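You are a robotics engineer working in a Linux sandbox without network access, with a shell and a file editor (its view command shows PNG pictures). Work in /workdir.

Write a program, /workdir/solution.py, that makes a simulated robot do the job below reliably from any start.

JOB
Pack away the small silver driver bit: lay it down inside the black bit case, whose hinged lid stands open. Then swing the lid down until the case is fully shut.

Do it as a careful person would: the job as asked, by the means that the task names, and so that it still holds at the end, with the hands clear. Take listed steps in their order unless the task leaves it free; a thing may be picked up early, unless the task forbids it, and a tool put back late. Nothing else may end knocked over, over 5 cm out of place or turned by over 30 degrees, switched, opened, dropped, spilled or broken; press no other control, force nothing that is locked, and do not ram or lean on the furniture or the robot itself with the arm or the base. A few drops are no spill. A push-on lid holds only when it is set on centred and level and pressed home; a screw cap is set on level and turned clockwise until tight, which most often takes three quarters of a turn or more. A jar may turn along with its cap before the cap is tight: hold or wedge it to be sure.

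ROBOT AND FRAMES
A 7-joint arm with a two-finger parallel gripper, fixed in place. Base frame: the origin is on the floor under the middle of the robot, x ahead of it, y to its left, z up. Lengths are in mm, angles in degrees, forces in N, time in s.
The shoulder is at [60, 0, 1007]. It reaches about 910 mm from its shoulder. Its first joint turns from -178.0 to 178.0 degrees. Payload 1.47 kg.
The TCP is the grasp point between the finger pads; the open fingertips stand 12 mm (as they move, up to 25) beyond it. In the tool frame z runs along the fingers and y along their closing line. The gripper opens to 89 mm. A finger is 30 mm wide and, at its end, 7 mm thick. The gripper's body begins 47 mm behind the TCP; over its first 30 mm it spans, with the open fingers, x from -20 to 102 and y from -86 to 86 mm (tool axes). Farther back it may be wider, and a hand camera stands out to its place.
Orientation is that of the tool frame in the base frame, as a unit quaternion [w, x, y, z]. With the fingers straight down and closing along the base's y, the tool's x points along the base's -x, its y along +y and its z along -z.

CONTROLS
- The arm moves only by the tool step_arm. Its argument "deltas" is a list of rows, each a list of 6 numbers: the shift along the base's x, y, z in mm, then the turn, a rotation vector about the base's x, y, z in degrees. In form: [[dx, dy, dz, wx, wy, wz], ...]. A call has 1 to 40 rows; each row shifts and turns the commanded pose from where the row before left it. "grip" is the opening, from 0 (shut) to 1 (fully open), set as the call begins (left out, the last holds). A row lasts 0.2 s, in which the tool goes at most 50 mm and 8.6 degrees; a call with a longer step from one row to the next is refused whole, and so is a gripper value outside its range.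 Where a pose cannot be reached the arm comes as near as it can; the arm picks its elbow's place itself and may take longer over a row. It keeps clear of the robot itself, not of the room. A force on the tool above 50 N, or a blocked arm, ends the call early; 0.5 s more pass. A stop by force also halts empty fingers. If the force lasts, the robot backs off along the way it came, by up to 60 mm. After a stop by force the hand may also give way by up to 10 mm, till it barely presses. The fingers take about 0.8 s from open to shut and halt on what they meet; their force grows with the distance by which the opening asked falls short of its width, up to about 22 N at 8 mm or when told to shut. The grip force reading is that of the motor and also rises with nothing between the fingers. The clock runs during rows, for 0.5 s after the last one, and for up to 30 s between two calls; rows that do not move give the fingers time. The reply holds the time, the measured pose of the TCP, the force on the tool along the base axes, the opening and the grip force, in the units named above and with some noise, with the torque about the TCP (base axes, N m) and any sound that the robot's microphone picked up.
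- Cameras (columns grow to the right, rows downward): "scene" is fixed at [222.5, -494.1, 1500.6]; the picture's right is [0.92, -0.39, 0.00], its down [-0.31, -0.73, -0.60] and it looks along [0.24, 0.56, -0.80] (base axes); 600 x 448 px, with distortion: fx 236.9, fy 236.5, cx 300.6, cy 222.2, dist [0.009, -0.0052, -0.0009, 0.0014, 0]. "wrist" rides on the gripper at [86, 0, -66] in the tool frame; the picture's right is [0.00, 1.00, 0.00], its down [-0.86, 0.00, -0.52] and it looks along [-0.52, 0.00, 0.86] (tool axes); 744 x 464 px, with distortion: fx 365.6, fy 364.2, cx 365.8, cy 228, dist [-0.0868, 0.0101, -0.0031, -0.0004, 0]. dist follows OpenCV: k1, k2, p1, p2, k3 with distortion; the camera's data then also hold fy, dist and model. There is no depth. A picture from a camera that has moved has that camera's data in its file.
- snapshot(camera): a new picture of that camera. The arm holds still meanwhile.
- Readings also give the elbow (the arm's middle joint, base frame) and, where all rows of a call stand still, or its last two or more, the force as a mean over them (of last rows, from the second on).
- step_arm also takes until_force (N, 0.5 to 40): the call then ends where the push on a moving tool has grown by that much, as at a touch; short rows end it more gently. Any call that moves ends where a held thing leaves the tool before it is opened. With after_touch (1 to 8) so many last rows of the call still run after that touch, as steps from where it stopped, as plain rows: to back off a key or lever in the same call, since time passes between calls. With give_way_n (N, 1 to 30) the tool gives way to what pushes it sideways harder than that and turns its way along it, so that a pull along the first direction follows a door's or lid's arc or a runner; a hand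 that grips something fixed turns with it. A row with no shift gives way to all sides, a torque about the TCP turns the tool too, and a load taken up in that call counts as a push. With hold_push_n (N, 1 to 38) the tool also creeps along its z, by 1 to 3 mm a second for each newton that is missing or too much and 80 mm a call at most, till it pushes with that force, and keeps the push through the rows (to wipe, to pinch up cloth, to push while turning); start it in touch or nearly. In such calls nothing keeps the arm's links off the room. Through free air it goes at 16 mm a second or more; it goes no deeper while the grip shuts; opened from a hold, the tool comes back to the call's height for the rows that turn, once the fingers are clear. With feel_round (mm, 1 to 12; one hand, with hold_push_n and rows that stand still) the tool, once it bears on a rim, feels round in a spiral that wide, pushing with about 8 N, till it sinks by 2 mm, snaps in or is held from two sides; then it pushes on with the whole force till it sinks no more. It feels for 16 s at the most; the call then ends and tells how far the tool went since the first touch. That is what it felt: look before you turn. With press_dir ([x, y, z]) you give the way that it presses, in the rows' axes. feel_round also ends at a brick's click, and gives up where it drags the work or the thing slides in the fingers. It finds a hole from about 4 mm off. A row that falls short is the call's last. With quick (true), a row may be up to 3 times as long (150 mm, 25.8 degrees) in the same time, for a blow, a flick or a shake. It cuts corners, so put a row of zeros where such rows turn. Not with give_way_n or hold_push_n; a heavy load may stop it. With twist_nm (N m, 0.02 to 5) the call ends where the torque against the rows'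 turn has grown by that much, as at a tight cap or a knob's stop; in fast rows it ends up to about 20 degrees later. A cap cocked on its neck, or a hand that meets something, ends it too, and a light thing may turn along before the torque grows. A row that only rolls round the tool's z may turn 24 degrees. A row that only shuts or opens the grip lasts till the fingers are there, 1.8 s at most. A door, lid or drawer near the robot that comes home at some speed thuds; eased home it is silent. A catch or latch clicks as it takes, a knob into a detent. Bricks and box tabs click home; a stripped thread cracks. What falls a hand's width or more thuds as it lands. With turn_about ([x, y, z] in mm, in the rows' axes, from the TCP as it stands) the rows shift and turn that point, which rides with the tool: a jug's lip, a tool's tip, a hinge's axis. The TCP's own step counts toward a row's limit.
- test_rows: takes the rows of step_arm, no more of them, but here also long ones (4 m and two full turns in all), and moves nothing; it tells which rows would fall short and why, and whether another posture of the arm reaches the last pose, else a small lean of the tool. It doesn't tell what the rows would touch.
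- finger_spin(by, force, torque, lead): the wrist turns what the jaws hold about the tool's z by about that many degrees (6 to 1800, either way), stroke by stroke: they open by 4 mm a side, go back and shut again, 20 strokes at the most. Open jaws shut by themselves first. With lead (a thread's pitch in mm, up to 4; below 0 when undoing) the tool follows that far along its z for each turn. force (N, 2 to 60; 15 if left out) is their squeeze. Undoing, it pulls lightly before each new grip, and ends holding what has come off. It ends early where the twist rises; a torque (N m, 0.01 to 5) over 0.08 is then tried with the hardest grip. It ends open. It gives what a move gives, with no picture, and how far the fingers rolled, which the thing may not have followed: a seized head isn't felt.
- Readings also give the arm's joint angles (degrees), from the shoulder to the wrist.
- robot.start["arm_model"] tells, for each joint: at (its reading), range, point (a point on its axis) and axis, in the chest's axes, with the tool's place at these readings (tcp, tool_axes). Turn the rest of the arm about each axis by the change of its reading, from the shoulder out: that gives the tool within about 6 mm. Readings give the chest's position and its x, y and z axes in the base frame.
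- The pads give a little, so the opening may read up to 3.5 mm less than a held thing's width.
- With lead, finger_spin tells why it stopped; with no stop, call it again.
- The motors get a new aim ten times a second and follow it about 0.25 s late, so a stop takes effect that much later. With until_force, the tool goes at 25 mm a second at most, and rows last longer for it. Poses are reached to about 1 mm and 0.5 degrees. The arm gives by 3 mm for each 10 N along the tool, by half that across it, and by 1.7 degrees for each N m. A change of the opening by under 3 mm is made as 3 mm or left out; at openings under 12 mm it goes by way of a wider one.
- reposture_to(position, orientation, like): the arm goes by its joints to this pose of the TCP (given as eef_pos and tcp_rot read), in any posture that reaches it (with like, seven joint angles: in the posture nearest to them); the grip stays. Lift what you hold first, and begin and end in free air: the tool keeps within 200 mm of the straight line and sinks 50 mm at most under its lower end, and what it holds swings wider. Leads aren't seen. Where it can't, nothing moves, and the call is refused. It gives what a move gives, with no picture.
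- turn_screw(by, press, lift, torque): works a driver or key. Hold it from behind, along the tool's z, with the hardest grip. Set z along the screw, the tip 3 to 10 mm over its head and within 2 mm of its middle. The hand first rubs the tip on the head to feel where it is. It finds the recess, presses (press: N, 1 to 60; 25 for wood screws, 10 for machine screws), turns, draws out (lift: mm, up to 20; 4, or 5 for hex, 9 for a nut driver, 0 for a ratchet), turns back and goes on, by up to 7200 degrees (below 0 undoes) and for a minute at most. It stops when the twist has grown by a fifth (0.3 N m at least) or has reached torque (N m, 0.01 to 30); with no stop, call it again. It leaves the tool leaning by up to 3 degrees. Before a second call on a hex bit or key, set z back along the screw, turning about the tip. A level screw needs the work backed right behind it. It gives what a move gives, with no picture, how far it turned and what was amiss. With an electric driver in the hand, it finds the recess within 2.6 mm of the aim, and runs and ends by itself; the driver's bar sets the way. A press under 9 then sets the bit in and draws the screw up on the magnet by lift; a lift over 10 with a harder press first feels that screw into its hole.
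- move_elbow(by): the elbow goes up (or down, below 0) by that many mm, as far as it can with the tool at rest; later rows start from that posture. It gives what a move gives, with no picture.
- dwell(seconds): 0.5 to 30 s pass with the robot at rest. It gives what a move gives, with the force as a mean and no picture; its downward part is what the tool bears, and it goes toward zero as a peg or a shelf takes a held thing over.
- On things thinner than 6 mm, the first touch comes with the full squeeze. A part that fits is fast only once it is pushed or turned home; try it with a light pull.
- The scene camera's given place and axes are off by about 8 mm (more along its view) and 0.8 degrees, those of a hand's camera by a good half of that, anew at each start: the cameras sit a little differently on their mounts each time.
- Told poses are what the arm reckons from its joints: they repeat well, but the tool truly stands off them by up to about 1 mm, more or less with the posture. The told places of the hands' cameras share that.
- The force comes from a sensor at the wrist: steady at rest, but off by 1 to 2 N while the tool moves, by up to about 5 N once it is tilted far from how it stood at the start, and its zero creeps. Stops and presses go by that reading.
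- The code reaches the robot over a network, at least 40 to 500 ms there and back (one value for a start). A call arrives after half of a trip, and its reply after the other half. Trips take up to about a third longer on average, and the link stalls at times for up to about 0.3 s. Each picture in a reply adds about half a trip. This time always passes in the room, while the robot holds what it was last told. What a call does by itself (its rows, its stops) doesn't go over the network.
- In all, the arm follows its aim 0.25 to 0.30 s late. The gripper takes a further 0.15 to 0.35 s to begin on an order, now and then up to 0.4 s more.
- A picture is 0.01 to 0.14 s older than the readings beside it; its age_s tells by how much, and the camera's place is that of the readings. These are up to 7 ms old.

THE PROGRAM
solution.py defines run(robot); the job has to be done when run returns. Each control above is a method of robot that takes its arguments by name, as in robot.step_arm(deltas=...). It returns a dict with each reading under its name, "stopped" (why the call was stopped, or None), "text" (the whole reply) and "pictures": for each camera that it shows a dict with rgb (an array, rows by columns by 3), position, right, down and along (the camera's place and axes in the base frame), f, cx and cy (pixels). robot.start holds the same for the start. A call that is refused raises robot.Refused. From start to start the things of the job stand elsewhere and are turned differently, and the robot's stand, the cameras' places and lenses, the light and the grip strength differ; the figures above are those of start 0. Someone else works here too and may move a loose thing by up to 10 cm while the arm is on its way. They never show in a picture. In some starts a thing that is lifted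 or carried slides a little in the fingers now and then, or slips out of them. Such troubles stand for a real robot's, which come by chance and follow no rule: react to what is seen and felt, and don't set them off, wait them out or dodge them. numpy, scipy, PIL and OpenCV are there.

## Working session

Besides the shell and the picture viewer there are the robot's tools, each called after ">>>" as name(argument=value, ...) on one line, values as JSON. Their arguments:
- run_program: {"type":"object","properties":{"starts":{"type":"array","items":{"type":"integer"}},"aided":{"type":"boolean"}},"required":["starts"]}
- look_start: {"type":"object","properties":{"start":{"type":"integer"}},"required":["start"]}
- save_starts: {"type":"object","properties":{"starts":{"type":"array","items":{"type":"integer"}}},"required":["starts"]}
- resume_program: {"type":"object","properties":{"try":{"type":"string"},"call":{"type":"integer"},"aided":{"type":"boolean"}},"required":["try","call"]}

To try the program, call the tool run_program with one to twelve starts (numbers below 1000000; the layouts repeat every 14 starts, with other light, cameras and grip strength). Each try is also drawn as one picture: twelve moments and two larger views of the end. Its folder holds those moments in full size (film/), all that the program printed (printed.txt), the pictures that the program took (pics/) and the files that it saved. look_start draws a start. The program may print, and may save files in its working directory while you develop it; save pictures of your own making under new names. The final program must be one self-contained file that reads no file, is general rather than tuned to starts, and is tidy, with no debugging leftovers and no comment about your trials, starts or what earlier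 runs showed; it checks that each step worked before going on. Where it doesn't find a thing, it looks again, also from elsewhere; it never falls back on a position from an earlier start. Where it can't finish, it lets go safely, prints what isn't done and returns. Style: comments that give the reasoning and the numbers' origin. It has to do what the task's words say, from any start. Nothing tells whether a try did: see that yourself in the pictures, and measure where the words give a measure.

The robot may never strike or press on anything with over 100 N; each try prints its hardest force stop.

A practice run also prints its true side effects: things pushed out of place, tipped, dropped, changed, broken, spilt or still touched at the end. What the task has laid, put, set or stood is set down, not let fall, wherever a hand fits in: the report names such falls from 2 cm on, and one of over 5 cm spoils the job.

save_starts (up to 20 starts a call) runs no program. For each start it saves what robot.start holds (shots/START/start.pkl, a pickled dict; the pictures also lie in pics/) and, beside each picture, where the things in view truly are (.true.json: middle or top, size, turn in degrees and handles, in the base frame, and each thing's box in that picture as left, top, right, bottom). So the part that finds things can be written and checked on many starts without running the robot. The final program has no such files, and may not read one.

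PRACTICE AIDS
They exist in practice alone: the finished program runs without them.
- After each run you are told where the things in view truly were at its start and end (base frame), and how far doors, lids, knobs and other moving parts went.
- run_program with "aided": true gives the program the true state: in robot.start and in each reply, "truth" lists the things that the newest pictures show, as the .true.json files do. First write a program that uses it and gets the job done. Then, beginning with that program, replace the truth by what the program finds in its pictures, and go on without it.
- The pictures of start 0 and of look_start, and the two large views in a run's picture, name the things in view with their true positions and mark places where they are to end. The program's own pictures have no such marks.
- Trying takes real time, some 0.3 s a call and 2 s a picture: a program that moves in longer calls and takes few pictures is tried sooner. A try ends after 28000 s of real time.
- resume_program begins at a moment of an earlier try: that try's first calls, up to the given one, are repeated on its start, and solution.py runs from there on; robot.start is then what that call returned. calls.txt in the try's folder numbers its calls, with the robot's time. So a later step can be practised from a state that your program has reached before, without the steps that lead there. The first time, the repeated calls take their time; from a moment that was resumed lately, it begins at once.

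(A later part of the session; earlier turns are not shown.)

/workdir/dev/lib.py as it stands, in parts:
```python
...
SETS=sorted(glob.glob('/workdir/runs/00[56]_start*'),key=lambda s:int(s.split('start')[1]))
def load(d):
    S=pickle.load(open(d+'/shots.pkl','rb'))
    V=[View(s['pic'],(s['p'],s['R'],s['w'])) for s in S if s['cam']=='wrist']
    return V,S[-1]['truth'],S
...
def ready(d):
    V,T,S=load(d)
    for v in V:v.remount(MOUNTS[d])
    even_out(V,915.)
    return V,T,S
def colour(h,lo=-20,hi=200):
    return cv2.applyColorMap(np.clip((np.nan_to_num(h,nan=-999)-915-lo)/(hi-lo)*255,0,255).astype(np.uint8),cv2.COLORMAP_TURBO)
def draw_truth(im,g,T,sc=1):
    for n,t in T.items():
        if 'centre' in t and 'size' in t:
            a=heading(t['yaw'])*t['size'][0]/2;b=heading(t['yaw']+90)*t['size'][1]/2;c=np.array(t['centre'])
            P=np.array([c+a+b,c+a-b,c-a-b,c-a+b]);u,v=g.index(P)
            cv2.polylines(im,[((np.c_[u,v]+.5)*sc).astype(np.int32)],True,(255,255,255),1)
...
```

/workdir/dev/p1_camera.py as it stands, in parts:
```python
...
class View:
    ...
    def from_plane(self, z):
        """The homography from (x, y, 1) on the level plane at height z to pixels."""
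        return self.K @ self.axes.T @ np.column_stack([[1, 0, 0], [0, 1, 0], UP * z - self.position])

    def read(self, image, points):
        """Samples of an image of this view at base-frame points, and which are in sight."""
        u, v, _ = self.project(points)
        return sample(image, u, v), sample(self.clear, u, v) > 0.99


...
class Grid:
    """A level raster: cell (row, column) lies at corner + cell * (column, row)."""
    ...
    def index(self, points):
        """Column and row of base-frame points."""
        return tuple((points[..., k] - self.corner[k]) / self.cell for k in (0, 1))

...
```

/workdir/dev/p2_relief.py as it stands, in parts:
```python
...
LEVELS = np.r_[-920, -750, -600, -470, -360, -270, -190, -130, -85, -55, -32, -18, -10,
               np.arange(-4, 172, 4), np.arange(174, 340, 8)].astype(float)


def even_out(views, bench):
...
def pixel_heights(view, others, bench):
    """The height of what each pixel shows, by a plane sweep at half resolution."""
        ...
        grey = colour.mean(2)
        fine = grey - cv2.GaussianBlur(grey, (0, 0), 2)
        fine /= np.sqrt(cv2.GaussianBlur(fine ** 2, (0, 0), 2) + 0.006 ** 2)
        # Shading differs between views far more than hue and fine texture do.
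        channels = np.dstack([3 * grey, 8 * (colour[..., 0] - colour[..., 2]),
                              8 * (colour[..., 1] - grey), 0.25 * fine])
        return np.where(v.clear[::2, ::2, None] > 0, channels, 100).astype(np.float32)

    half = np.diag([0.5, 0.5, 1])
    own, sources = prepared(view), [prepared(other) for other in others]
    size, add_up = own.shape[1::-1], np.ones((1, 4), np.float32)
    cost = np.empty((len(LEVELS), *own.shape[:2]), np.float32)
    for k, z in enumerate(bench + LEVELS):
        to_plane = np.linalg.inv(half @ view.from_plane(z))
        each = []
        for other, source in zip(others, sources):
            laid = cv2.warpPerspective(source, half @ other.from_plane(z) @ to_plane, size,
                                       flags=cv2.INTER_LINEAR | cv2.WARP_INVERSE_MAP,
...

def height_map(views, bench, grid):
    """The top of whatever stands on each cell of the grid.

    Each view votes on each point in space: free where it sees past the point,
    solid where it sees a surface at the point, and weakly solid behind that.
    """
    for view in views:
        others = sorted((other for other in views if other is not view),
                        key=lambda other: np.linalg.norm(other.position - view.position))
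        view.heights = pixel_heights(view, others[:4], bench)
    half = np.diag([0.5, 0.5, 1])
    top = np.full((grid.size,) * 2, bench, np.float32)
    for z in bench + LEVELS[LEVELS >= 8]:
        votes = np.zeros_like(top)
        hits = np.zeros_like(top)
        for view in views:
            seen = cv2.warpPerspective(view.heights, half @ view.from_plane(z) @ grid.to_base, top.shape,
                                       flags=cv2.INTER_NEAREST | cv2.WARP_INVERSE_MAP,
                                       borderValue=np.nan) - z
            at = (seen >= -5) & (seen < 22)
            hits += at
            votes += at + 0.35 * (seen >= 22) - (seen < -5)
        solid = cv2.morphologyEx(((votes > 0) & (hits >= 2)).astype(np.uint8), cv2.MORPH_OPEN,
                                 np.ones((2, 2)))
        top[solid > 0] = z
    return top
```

View /tmp/a.png

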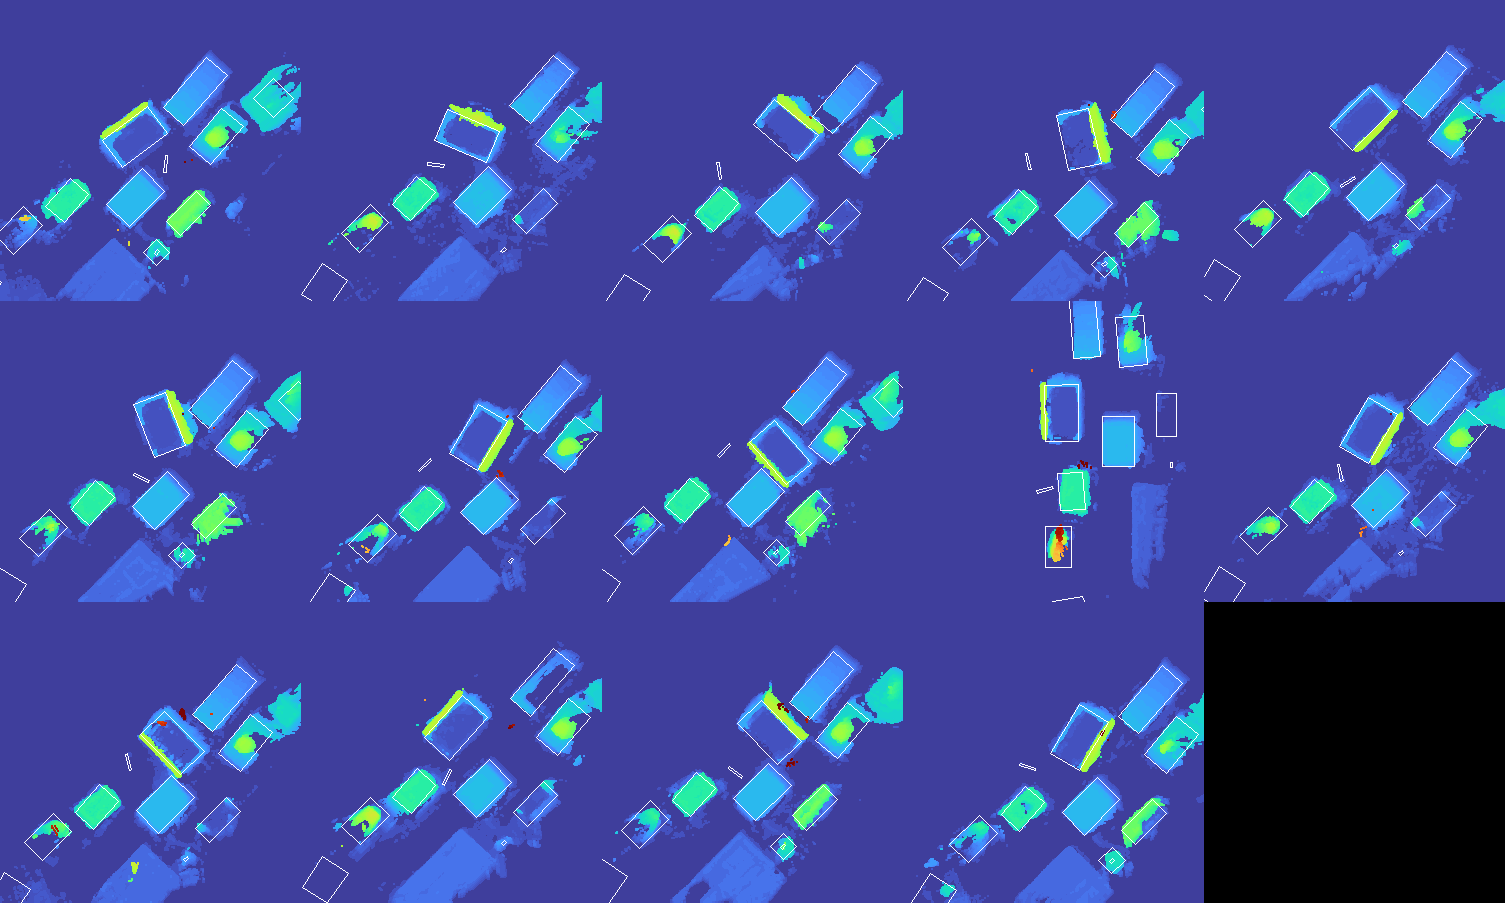

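```bash
cd /workdir; python3 - <<'EOF'
f='dev/p2_relief.py';s=open(f).read()
a=s.index('def height_map')
s=s[:a]+'''def measure_heights(views, bench):
    """Give each view an image .heights, matched against the four views nearest to it."""
    for view in views:
        others = sorted((other for other in views if other is not view),
                        key=lambda other: np.linalg.norm(other.position - view.position))
        view.heights = pixel_heights(view, others[:4], bench)


def height_map(views, bench, grid):
    """The top of whatever stands on each cell of the grid.

    Each view votes on each point in space: free where it sees past the point,
    solid where it sees a surface at the point, and weakly solid behind that.
    Things are grown upward from the bench, which drops false matches in mid-air.
    Over a tall thing, space that no view saw to be free counts as part of it.
    """
    top = np.full((grid.size,) * 2, bench, np.float32)
    standing, tall = np.ones(top.shape, np.uint8), np.zeros(top.shape, np.uint8)
    for z in bench + LEVELS[LEVELS >= 8]:
        seen = np.array([cv2.warpPerspective(
            view.heights, HALF_SIZE @ view.from_plane(z) @ grid.to_base, top.shape,
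            flags=cv2.INTER_NEAREST | cv2.WARP_INVERSE_MAP, borderValue=np.nan) for view in views]) - z
        free, hidden = (seen < -5).sum(0), (seen >= 22).sum(0)
        hits = np.isfinite(seen).sum(0) - free - hidden
        votes = hits + 0.35 * hidden - free
        standing = cv2.dilate(standing, np.ones((3, 3))) * (hits + hidden >= 0.6 * free)
        solid = cv2.morphologyEx(standing * ((votes > 0) & (hits >= 2)), cv2.MORPH_OPEN, np.ones((3, 3)))
        if z > bench + 70:
            tall = (cv2.dilate(tall, np.ones((3, 3))) * (hits + hidden >= free)) | solid
        top[(solid | tall) > 0] = z
    return top
'''
s=s.replace("    half = np.diag([0.5, 0.5, 1])\n","").replace("half @","HALF_SIZE @").replace(".astype(float)\n",".astype(float)\nHALF_SIZE = np.diag([0.5, 0.5, 1])\n",1)
open(f,'w').write(s)
EOF
cat >> dev/lib.py <<'EOF'
TOPS=pickle.load(open('/workdir/dev/tops.pkl','rb'))
def ready_h(d):
    V,T,S=ready(d)
    for v,h in zip(V,TOPS[d][2]): v.heights=h
    return V,T,S
EOF
cat > /tmp/t.py <<'EOF'
exec(open('/workdir/dev/lib.py').read())
out=[]
for d in SETS:
    V,T,S=ready_h(d);g=Grid((np.array(T['driver bit']['centre'])+T['bit case_in']['top'])/2,450,3)
    top=height_map(V,915.,g)
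    im=colour(top,-20,300);draw_truth(im,g,T,1);out.append(im[::-1])
out.append(out[0]*0)
cv2.imwrite('/tmp/a.png',np.vstack([np.hstack(out[k:k+5]) for k in (0,5,10)]))
EOF
python3 /tmp/t.py
```

```text
(no output)
```

View /tmp/a.png

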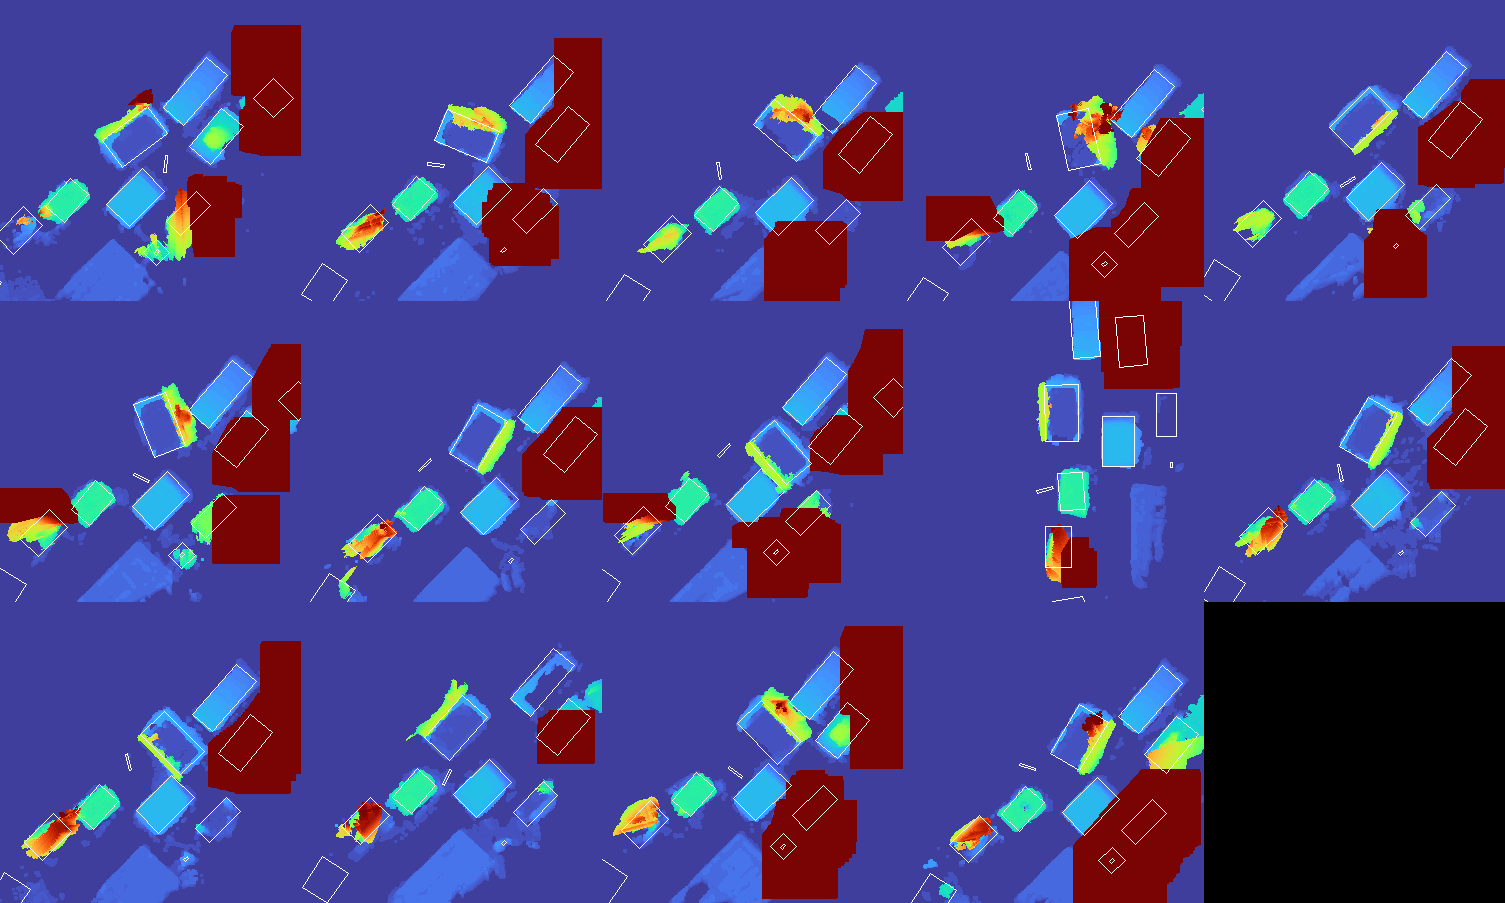

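```bash
cd /workdir/dev; ls -la; cat p0_head.py; cat p1_camera.py
```

```text
total 42792
drwxr-xr-x 3 agent agent     4096 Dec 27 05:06 .
drwxr-xr-x 7 agent agent     4096 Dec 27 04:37 ..
drwxr-xr-x 2 agent agent     4096 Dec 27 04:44 __pycache__
-rw-r--r-- 1 agent agent     4893 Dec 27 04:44 base.py
-rw-r--r-- 1 agent agent     1672 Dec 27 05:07 lib.py
-rw-r--r-- 1 agent agent      594 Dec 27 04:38 mont.py
-rw-r--r-- 1 agent agent     1606 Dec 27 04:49 mounts.pkl
-rw-r--r-- 1 agent agent      311 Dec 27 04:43 ov.py
-rw-r--r-- 1 agent agent     3459 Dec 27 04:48 p0_head.py
-rw-r--r-- 1 agent agent     7916 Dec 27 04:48 p1_camera.py
-rw-r--r-- 1 agent agent     5908 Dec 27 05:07 p2_relief.py
-rw-r--r-- 1 agent agent     8093 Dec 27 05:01 p3_case.py
-rw-r--r-- 1 agent agent     7169 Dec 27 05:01 p4_bit.py
-rw-r--r-- 1 agent agent 43744808 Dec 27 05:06 tops.pkl
"""Lay the driver bit in the open bit case, then swing the lid shut.

Plan: photograph the bench from above with the hand camera; from those pictures
calibrate that camera, map the heights of everything on the bench and find the
case and the bit; pick the bit up, lay it on the case's floor, push the lid
over and press it home.  Every step is checked by sight or touch.

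Lengths are in mm, angles in degrees, forces in N, all in the base frame unless
the tool frame is named.
"""
import itertools
from dataclasses import dataclass

import cv2
import numpy as np
from scipy import ndimage
from scipy.optimize import least_squares
from scipy.spatial.transform import Rotation

UP = np.array([0.0, 0.0, 1.0])


# ------------------------------------------------------------------ geometry

def unit(v):
    v = np.asarray(v, float)
    return v / np.linalg.norm(v, axis=-1, keepdims=True)


def heading(degrees):
    """The level unit vector at that angle from the base's x."""
    return np.array([np.cos(np.radians(degrees)), np.sin(np.radians(degrees)), 0.0])


def bearing(v):
    return float(np.degrees(np.arctan2(v[1], v[0])))


def level(v):
    return np.array([v[0], v[1], 0.0])


def turn(axis, degrees):
    return Rotation.from_rotvec(np.radians(degrees) * unit(axis)).as_matrix()


def box_corners(xs, ys, zs):
    return np.array(list(itertools.product(xs, ys, zs)), float)


def box_points(xs, ys, zs, step):
    """Points on the faces of an axis-parallel box, about a step apart."""
    ticks = [np.linspace(a, b, int(np.ceil((b - a) / step)) + 1) for a, b in (xs, ys, zs)]
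    grid = np.stack(np.meshgrid(*ticks, indexing="ij"), -1)
    shell = np.ones(grid.shape[:3], bool)
    shell[1:-1, 1:-1, 1:-1] = False
    return grid[shell]


# ---------------------------------------------------------------- hand shape

FULL_OPENING = 89.0


def tip_length(opening):
    """How far the fingertips stand beyond the TCP.

    Each finger rides on a 55 mm link, which swings it from 12 mm out when open
    to 25 mm out when nearly shut.
    """
    return np.sqrt(55.0 ** 2 - (opening / 2 - 9.0) ** 2) - 30.0


def finger_boxes(opening):
    """Boxes (x, y and z ranges in the tool frame) round both fingers and their links."""
    gap, tip = opening / 2, tip_length(opening)
    # 30 mm wide and 7 mm thick at the end; the rest is measured off pictures of the hand.
    one = [((-16, 16), (gap, gap + 7), (tip - 10, tip)),
           ((-16, 16), (gap, gap + 13), (tip - 38, tip - 10)),
           ((-16, 16), (gap, gap + 19), (tip - 50, tip - 38)),
           ((-16, 16), (gap, gap + 34), (tip - 58, tip - 50)),
           ((-9, 9), (gap, gap + 48), (tip - 85, tip - 58))]
    return one + [(x, (-y[1], -y[0]), z) for x, y, z in one]


# Beyond the fingers, measured off pictures of the hand: the gripper's body, the
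# box on its back, the camera and its stalk, the cable plug and the wrist's tube.
BODY_BOXES = [((-25, 25), (-50, 50), (-80, -47)),
              ((-37, 37), (-49, 49), (-150, -80)),
              ((-54, -25), (-18, 18), (-118, -76)),
              ((64, 104), (-20, 20), (-97, -58)),
              ((35, 66), (-8, 8), (-122, -86)),
              ((-12, 12), (-52, -35), (-170, -145)),
              ((-40, 40), (-40, 40), (-290, -150))]


def hand_points(opening, step=8.0):
    return np.vstack([box_points(*box, step) for box in finger_boxes(opening)]
                     + [box_points(*box, 1.5 * step) for box in BODY_BOXES])


# ------------------------------------------------------------------- cameras

def sample(image, u, v, outside=0.0):
    """Bilinear samples of an image at pixel positions of any shape."""
    shape, count, width = np.shape(u), np.size(u), 1024
    maps = [np.resize(np.clip(a, -1e4, 1e4).astype(np.float32), (-(-count // width), width))
            for a in (u, v)]
    out = cv2.remap(image, *maps, cv2.INTER_LINEAR, borderValue=(outside,) * 4)
    return out.reshape(-1, *image.shape[2:])[:count].reshape(shape + image.shape[2:])


class View:
    """One picture, freed of lens distortion, with its camera's pose."""

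    def __init__(self, picture, hand=None):
        """hand is (TCP, tool axes, opening) for a picture by the hand camera."""
        self.hand = hand
        self.K = np.array([[picture["f"], 0, picture["cx"]],
                           [0, picture.get("fy", picture["f"]), picture["cy"]], [0, 0, 1.0]])
        rgb = np.ascontiguousarray(picture["rgb"])
        maps = cv2.initUndistortRectifyMap(self.K, np.array(picture.get("dist", [0] * 5), float),
                                           None, self.K, rgb.shape[1::-1], cv2.CV_32FC1)
        self.rgb = cv2.remap(rgb, *maps, cv2.INTER_CUBIC, borderMode=cv2.BORDER_REPLICATE)
        self.told = (np.array(picture["position"], float), Rotation.from_matrix(
            np.column_stack([picture[k] for k in ("right", "down", "along")])).as_matrix())
        self.features = None
        self.remount(np.zeros(6))

    def pose(self, mount):
        """Place and axes, given the mount's error (shift and turn in the camera's axes)."""
        position, axes = self.told
        return (position + axes @ mount[:3],
                axes @ Rotation.from_rotvec(np.radians(mount[3:])).as_matrix())

    def remount(self, mount):
        self.position, self.axes = self.pose(mount)
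        self.clear = np.zeros(self.rgb.shape[:2], np.float32)
        self.clear[2:-2, 2:-2] = 1
        if self.hand is not None:
            # Blank out the fingers: widely while the mount's error is unknown.
            tcp, axes, opening = self.hand
            margin = 2.5 if mount.any() else 8.0
            for box in finger_boxes(opening):
                corners = box_corners(*[(a - margin, b + margin) for a, b in box])
                u, v, _ = self.project(corners @ axes.T + tcp)
                outline = cv2.convexHull(np.c_[u, v].clip(-3000, 3000).astype(np.int32))
                cv2.fillConvexPoly(self.clear, outline, 0)

    def project(self, points):
        c = (points - self.position) @ self.axes
        depth = np.maximum(c[..., 2], 1e-3)
        return (self.K[0, 0] * c[..., 0] / depth + self.K[0, 2],
                self.K[1, 1] * c[..., 1] / depth + self.K[1, 2], depth)

    def rays(self, u, v):
        c = np.stack([(u - self.K[0, 2]) / self.K[0, 0], (v - self.K[1, 2]) / self.K[1, 1],
                      np.ones(np.shape(u))], -1)
        return c @ self.axes.T

    def on_plane(self, u, v, z):
        """Where the pixels' rays meet the level plane (or planes) at height z."""
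        rays = self.rays(u, v)
        return self.position + rays * ((z - self.position[2]) / np.minimum(rays[..., 2], -1e-3))[..., None]

    def from_plane(self, z):
        """The homography from (x, y, 1) on the level plane at height z to pixels."""
        return self.K @ self.axes.T @ np.column_stack([[1, 0, 0], [0, 1, 0], UP * z - self.position])

    def read(self, image, points):
        """Samples of an image of this view at base-frame points, and which are in sight."""
        u, v, _ = self.project(points)
        return sample(image, u, v), sample(self.clear, u, v) > 0.99


def matched_pixels(a, b):
    """Pixel positions of the SIFT features that two views share."""
    for view in (a, b):
        if view.features is None:
            grey = cv2.cvtColor(view.rgb, cv2.COLOR_RGB2GRAY)
            # The low threshold admits wood grain; the precise upscale avoids a quarter-pixel bias.
            sift = cv2.SIFT_create(1200, 3, 0.012, 10, 1.6, True)
            keys, codes = sift.detectAndCompute(grey, view.clear.astype(np.uint8))
            view.features = np.array([k.pt for k in keys]).reshape(-1, 2), codes
    if min(len(a.features[0]), len(b.features[0])) < 2:
        return np.zeros((0, 2)), np.zeros((0, 2))
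    pairs = cv2.BFMatcher().knnMatch(a.features[1], b.features[1], k=2)
    good = np.array([(m.queryIdx, m.trainIdx) for m, n in pairs if m.distance < 0.75 * n.distance],
                    int).reshape(-1, 2)
    return a.features[0][good[:, 0]], b.features[0][good[:, 1]]


def calibrate(views):
    """The hand camera's mounting error, from features that the views share.

    The rays to one feature from two views have to meet; the error that makes
    them miss least is taken, held to its stated size (5 mm, 0.5 degrees).
    """
    pairs = []
    for i, j in itertools.combinations(range(len(views)), 2):
        a, b = views[i], views[j]
        if 30 < np.linalg.norm(a.position - b.position) < 420:
            pa, pb = matched_pixels(a, b)
            pairs.append((i, j, unit(a.rays(*pa.T) @ a.axes), unit(b.rays(*pb.T) @ b.axes)))
    spread = np.array([5, 5, 5, 0.5, 0.5, 0.5])

    def misses(mount):
        poses = [view.pose(mount) for view in views]
        out = [mount / spread * 0.7]
        for i, j, ra, rb in pairs:
            base = unit(poses[j][0] - poses[i][0])
            na, nb = np.cross(base, ra @ poses[i][1].T), np.cross(base, rb @ poses[j][1].T)
            size = np.sqrt((na ** 2).sum(1) + (nb ** 2).sum(1))
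            out.append(views[0].K[0, 0] * (np.cross(na, nb) @ base) / size)  # in pixels
        return np.concatenate(out)

    mount = np.zeros(6)
    for tolerance in (3.0, 0.6):
        mount = least_squares(misses, mount, loss="cauchy", f_scale=tolerance, x_scale=spread).x
    return mount


class Grid:
    """A level raster: cell (row, column) lies at corner + cell * (column, row)."""

    def __init__(self, centre, half, cell):
        self.cell, self.size = cell, int(2 * half / cell) + 1
        self.corner = np.array(centre[:2], float) - half
        self.to_base = np.array([[cell, 0, self.corner[0]], [0, cell, self.corner[1]], [0, 0, 1.0]])

    def points(self, z):
        ticks = np.arange(self.size) * self.cell
        x, y = np.meshgrid(self.corner[0] + ticks, self.corner[1] + ticks)
        return np.stack([x, y, np.broadcast_to(z, x.shape)], -1)

    def index(self, points):
        """Column and row of base-frame points."""
        return tuple((points[..., k] - self.corner[k]) / self.cell for k in (0, 1))

    def warp(self, view, image, z):
        """An image of the view as it would lie on the level plane at height z."""
        return cv2.warpPerspective(image, view.from_plane(z) @ self.to_base, (self.size,) * 2,
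                                   flags=cv2.INTER_LINEAR | cv2.WARP_INVERSE_MAP)


def bench_height(views):
    """The height at which the views agree best about the wood's grain."""
    grid = Grid(np.mean([view.position for view in views], axis=0), 450, 2.5)
    grains = []
    for view in views:
        grey = cv2.cvtColor(view.rgb, cv2.COLOR_RGB2GRAY).astype(np.float32)
        fine = cv2.GaussianBlur(grey, (0, 0), 1.2) - cv2.GaussianBlur(grey, (0, 0), 4)
        fine /= np.sqrt(cv2.GaussianBlur(fine ** 2, (0, 0), 6) + 0.5)
        # Only the light half of a picture counts: the floor and most things are darker.
        light = grey > np.percentile(grey, 50)
        grains.append(fine * light * view.clear)

    def agreement(z):
        laid = [grid.warp(view, grain, z) for view, grain in zip(views, grains)]
        return float((sum(laid) ** 2 - sum(a ** 2 for a in laid)).sum())

    lowest = min(view.position[2] for view in views)
    best = max(np.arange(600, lowest - 150, 4.0), key=agreement)
    return float(max(best + np.arange(-4, 4.1, 0.5), key=agreement))
```

```bash
cd /workdir/dev; cat p2_relief.py; cat p3_case.py
```

```text
# ------------------------------------------------------ heights on the bench

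# Heights over the bench that are tried for each pixel: closely spaced where the
# hand will work, sparsely for the tallest things and for the floor far below.
LEVELS = np.r_[-920, -750, -600, -470, -360, -270, -190, -130, -85, -55, -32, -18, -10,
               np.arange(-4, 172, 4), np.arange(174, 340, 8)].astype(float)
HALF_SIZE = np.diag([0.5, 0.5, 1])


def even_out(views, bench):
    """Give each view an image .even, in which the bench's wood is (1, 1, 1).

    Exposure and colour cast change from picture to picture; wood is what the
    light pixels mostly are where the views overlap.
    """
    grid = Grid(np.mean([view.position for view in views], axis=0), 500, 8)
    laid = np.array([np.where(grid.warp(view, view.clear, bench)[..., None] > 0.99,
                              grid.warp(view, cv2.blur(view.rgb, (5, 5)), bench), 0)
                     for view in views], float)
    grey = laid.mean(-1)
    seen = grey > 0
    light = np.array([g > 0.7 * np.percentile(g[s], 90) for g, s in zip(grey, seen)])
    wood = light.sum(0) >= np.maximum(0.7 * seen.sum(0), 1)
    for view, image, mask in zip(views, laid, light):
        colour = np.median(image[mask & wood if (mask & wood).sum() > 30 else mask], axis=0)
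        view.even = (view.rgb / colour).astype(np.float32)


def smooth_costs(cost, small, large):
    """Semi-global matching: sum the costs along rows and columns, charging for steps."""
    total = np.zeros_like(cost)
    for axis, way in itertools.product((0, 1), (1, -1)):
        lines, sums, jumps = (np.moveaxis(a, axis, 0)[::way] for a in (cost, total, large))
        run = np.zeros_like(lines[0])
        for line, out, jump in zip(lines, sums, jumps):
            run -= run.min(1, keepdims=True)
            best = np.minimum(run, jump[:, None])
            best[:, 1:] = np.minimum(best[:, 1:], run[:, :-1] + small)
            best[:, :-1] = np.minimum(best[:, :-1], run[:, 1:] + small)
            run = line + best
            out += run
    return total


def pixel_heights(view, others, bench):
    """The height of what each pixel shows, by a plane sweep at half resolution."""
    def prepared(v):
        colour = np.sqrt(cv2.pyrDown(v.even))
        grey = colour.mean(2)
        fine = grey - cv2.GaussianBlur(grey, (0, 0), 2)
        fine /= np.sqrt(cv2.GaussianBlur(fine ** 2, (0, 0), 2) + 0.006 ** 2)
        # Shading differs between views far more than hue and fine texture do.
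        channels = np.dstack([3 * grey, 8 * (colour[..., 0] - colour[..., 2]),
                              8 * (colour[..., 1] - grey), 0.25 * fine])
        return np.where(v.clear[::2, ::2, None] > 0, channels, 100).astype(np.float32)

    own, sources = prepared(view), [prepared(other) for other in others]
    size, add_up = own.shape[1::-1], np.ones((1, 4), np.float32)
    cost = np.empty((len(LEVELS), *own.shape[:2]), np.float32)
    for k, z in enumerate(bench + LEVELS):
        to_plane = np.linalg.inv(HALF_SIZE @ view.from_plane(z))
        each = []
        for other, source in zip(others, sources):
            laid = cv2.warpPerspective(source, HALF_SIZE @ other.from_plane(z) @ to_plane, size,
                                       flags=cv2.INTER_LINEAR | cv2.WARP_INVERSE_MAP,
                                       borderValue=(100,) * 4)
            gap = cv2.transform(cv2.absdiff(own, laid), add_up)
            # Out of the other's sight costs about as much as a poor match.
            each.append(cv2.blur(np.where(gap > 20, np.float32(0.45), np.minimum(gap, 1)), (3, 3)))
        each = np.array(each)
        # The worst view is left out, as something may hide the spot from it.
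        cost[k] = (each.sum(0) - each.max(0)) / (len(each) - 1) if len(each) > 2 else each.mean(0)
    edges = cv2.morphologyEx(own[..., :3], cv2.MORPH_GRADIENT, np.ones((3, 3))).sum(2)
    total = smooth_costs(np.ascontiguousarray(cost.transpose(1, 2, 0)), 0.12,
                         0.5 + 2.5 / (1 + (edges / 0.4) ** 2))
    return np.where(view.clear[::2, ::2] > 0, bench + LEVELS[total.argmin(2)], np.nan).astype(np.float32)


def measure_heights(views, bench):
    """Give each view an image .heights, matched against the four views nearest to it."""
    for view in views:
        others = sorted((other for other in views if other is not view),
                        key=lambda other: np.linalg.norm(other.position - view.position))
        view.heights = pixel_heights(view, others[:4], bench)


def height_map(views, bench, grid):
    """The top of whatever stands on each cell of the grid.

    Each view votes on each point in space: free where it sees past the point,
    solid where it sees a surface at the point, and weakly solid behind that.
    Things are grown upward from the bench, which drops false matches in mid-air.
    Over a tall thing, space that no view saw to be free counts as part of it.
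    """
    top = np.full((grid.size,) * 2, bench, np.float32)
    standing, tall = np.ones(top.shape, np.uint8), np.zeros(top.shape, np.uint8)
    for z in bench + LEVELS[LEVELS >= 8]:
        seen = np.array([cv2.warpPerspective(
            view.heights, HALF_SIZE @ view.from_plane(z) @ grid.to_base, top.shape,
            flags=cv2.INTER_NEAREST | cv2.WARP_INVERSE_MAP, borderValue=np.nan) for view in views]) - z
        free, hidden = (seen < -5).sum(0), (seen >= 22).sum(0)
        hits = np.isfinite(seen).sum(0) - free - hidden
        votes = hits + 0.35 * hidden - free
        standing = cv2.dilate(standing, np.ones((3, 3))) * (hits + hidden >= 0.6 * free)
        solid = cv2.morphologyEx(standing * ((votes > 0) & (hits >= 2)), cv2.MORPH_OPEN, np.ones((3, 3)))
        if z > bench + 70:
            tall = (cv2.dilate(tall, np.ones((3, 3))) * (hits + hidden >= free)) | solid
        top[(solid | tall) > 0] = z
    return top


# ------------------------------------------------------------------ the case

# The case's measures; its x runs along the hinge and its y points at the hinge.
HALF_LENGTH, HALF_WIDTH, RIM, WALL, FLOOR = 85.0, 50.0, 50.0, 7.0, 4.0
LID_THICKNESS, LID_TAB = 14.0, 7.0


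@dataclass
class Case:
    foot: np.ndarray    # the middle of its underside
    yaw: float
    lid: float = 90.0   # how far the lid stands open
    fit: float = 0.0    # the share of its outline that the pictures confirm

    @property
    def axes(self):
        return np.column_stack([heading(self.yaw), heading(self.yaw + 90), UP])

    def to_base(self, points):
        return np.asarray(points, float) @ self.axes.T + self.foot

    def to_own(self, points):
        return (points - self.foot) @ self.axes

    def on_lid(self, points, angle=None):
        """Base-frame places of points given as (along hinge, from hinge, over lid's inside)."""
        a = np.radians(self.lid if angle is None else angle)
        axes = np.array([[1, 0, 0], [0, -np.cos(a), np.sin(a)], [0, np.sin(a), np.cos(a)]])
        return self.to_base(np.asarray(points, float) @ axes + [0, HALF_WIDTH, RIM])

    def boxes(self):
        """The corners of body and lid as they look: rounded edges take 2 mm off each outline."""
        x, y = HALF_LENGTH - 2, HALF_WIDTH - 2
        return np.array([self.to_base(box_corners((-x, x), (-y, y), (0, RIM))),
                         self.on_lid(box_corners((-x, x), (2, 2 + 2 * y), (1, LID_THICKNESS - 1)))])

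    def gap_to(self, other):
        """How far the body's corners lie from those of another estimate."""
        return float(np.linalg.norm(self.boxes()[0] - other.boxes()[0], axis=1).max())


def darkness(view):
    """1 for black plastic (under a third of the wood's brightness), 0 for wood."""
    return np.clip((0.62 - view.even.max(2)) / 0.3, 0, 1)


def case_guesses(views, bench, count=6):
    """Rough poses at which body and upright lid are dark in all views, and their surroundings not."""
    grid = Grid(np.mean([view.position for view in views], axis=0), 520, 5)
    darks = [darkness(view) * view.clear for view in views]
    layers = []
    for z in (25, 95, 135):
        seen = np.array([grid.warp(view, view.clear, bench + z) for view in views])
        dark = np.array([grid.warp(view, d, bench + z) for view, d in zip(views, darks)])
        solid = (dark.sum(0) / np.maximum(seen.sum(0), 1)) ** 3
        layers.append(np.where(seen.sum(0) > 0.9, solid - 0.5, 0).astype(np.float32))
    stencil = Grid((0, 0), 130, grid.cell).points(0.0)
    yaws, scores = np.arange(-180, 180, 6.0), []
    for yaw in yaws:
        x, y = np.abs(stencil @ heading(yaw)), stencil @ heading(yaw + 90)
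        body = np.maximum(x - HALF_LENGTH, np.abs(y) - HALF_WIDTH)
        lid = np.maximum(x - HALF_LENGTH, np.abs(y - HALF_WIDTH - LID_THICKNESS / 2) - LID_THICKNESS / 2)
        score = 0
        for layer, shape, weight in zip(layers, (body, lid, lid), (0.5, 0.25, 0.25)):
            inside, around = shape < 0, (shape > 6) & (shape < 28)
            kernel = (inside / inside.sum() - around / around.sum()).astype(np.float32)
            score = score + weight * cv2.filter2D(layer, -1, kernel, borderType=cv2.BORDER_CONSTANT)
        scores.append(score)
    scores = np.array(scores)
    peaks = np.argwhere((scores == ndimage.maximum_filter(scores, 7, mode="wrap")) & (scores > 0.1))
    peaks = sorted(peaks, key=lambda p: -scores[tuple(p)])[:count]
    return [Case(grid.points(bench)[row, column], yaws[k]) for k, row, column in peaks]


def outline(case, view):
    """Points on the case's silhouette, as weights of its 16 corners, and their outward normals."""
    corners = case.boxes()
    u, v, depth = view.project(corners)
    if depth.min() < 20:
        return np.zeros((0, 16)), np.zeros((0, 2))
    pixels, per_mm = np.stack([u, v], -1).astype(np.float32), view.K[0, 0] / depth.mean()
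    hulls = [cv2.convexHull(p, returnPoints=False)[:, 0] for p in pixels]
    weights, normals = [], []
    for k, hull in enumerate(hulls):
        other = pixels[1 - k][hulls[1 - k]]
        for a, b in zip(hull, np.roll(hull, -1)):
            side = pixels[k, b] - pixels[k, a]
            length = np.linalg.norm(side) / per_mm
            normal = unit([side[1], -side[0]])
            normal *= np.sign(normal @ (pixels[k, a] - pixels[k].mean(0)))
            for t in np.arange(8, length - 7, 6) / length:  # not on the rounded corners
                spot = pixels[k, a] + t * side
                if all(cv2.pointPolygonTest(other, (spot + normal * per_mm * out).tolist(), False) < 0
                       for out in (1, 7)):
                    weights.append(np.eye(16)[8 * k + a] * (1 - t) + np.eye(16)[8 * k + b] * t)
                    normals.append(normal)
    return np.reshape(weights, (-1, 16)), np.reshape(normals, (-1, 2))


def outline_edges(case, view, reach):
    """The dark-to-light edge within reach (mm) of each silhouette point that is in sight.

    Gives the points' weights and normals, and each edge's pixel, offset and
    strength: 1 against wood, little against the dark floor.
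    """
    weights, normals = outline(case, view)
    if not len(weights):
        return weights, normals, np.zeros((0, 2)), np.zeros(0), np.zeros(0)
    u, v, depth = view.project(weights @ case.boxes().reshape(16, 3))
    steps = np.arange(-reach - 2, reach + 2.1, 0.5)
    us, vs = (a[:, None] + np.outer(normals[:, k] * view.K[0, 0] / depth, steps)
              for k, a in enumerate((u, v)))
    in_sight = sample(view.clear, us, vs).min(1) > 0.99
    shade = sample(cv2.GaussianBlur(view.even.mean(2), (0, 0), 0.8), us, vs)
    inner, outer = shade[:, :-8], shade[:, 8:]
    rise = (outer - inner) * (inner < 0.6)
    best = (rise * (1 - 0.4 * (steps[4:-4] / reach) ** 2)).argmax(1)
    rows = np.arange(len(best))
    found = np.c_[us[rows, best + 4], vs[rows, best + 4]]
    strength = (np.clip((rise[rows, best] - 0.03) / 0.3, 0, 1)
                * np.clip((outer[rows, best] - 0.45) / 0.2, 0.03, 1))
    return tuple(a[in_sight] for a in (weights, normals, found, steps[best + 4], strength))


def outline_fit(case, views):
    """The share of the silhouette that lies on an edge in the pictures.

    Stretches with no clear edge anywhere near, as against the floor, count for half.
    """
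    edges = [outline_edges(case, view, 7) for view in views]
    offset, strength = (np.concatenate([e[k] for e in edges]) for k in (3, 4))
    clear = strength > 0.15
    return float((clear & (np.abs(offset) <= 2.5)).sum() / max(clear.sum() + 0.5 * (~clear).sum(), 30))


def fit_case(case, views, reaches=(16, 12, 8, 5, 4)):
    """Shift and turn the case and swing its lid until its silhouette lies on the pictures' edges."""
    def moved(start, x):
        return Case(start.foot + [x[0], x[1], 0], start.yaw + x[2], start.lid + x[3])

    def misses(x, start, edges):
        corners = moved(start, x).boxes().reshape(16, 3)
        out = [x / [10, 10, 7, 2]]  # a light pull to the guess, for what no edge pins down
        for view, (weights, normals, found, _, strength) in zip(views, edges):
            u, v, depth = view.project(weights @ corners)
            miss = ((np.c_[u, v] - found) * normals).sum(1) * depth / view.K[0, 0]
            out.append(np.sqrt(strength * np.log1p((miss / 2) ** 2)) * np.sign(miss))
        return np.concatenate(out)

    for reach in reaches:
        edges = [outline_edges(case, view, reach) for view in views]
        # The lid is let go last, or it would swing to the first edge that it meets.
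        bounds = np.array([30, 30, 20, 4 if reach < 6 else 0.01])
        case = moved(case, least_squares(misses, np.zeros(4), bounds=(-bounds, bounds),
                                         args=(case, edges)).x)
    case.fit = outline_fit(case, views)
    return case


def find_case(views, bench):
    """The best-fitting open case in the views, or None."""
    cases = [fit_case(guess, views) for guess in case_guesses(views, bench)]
    return sorted(cases, key=lambda case: -case.fit)
```

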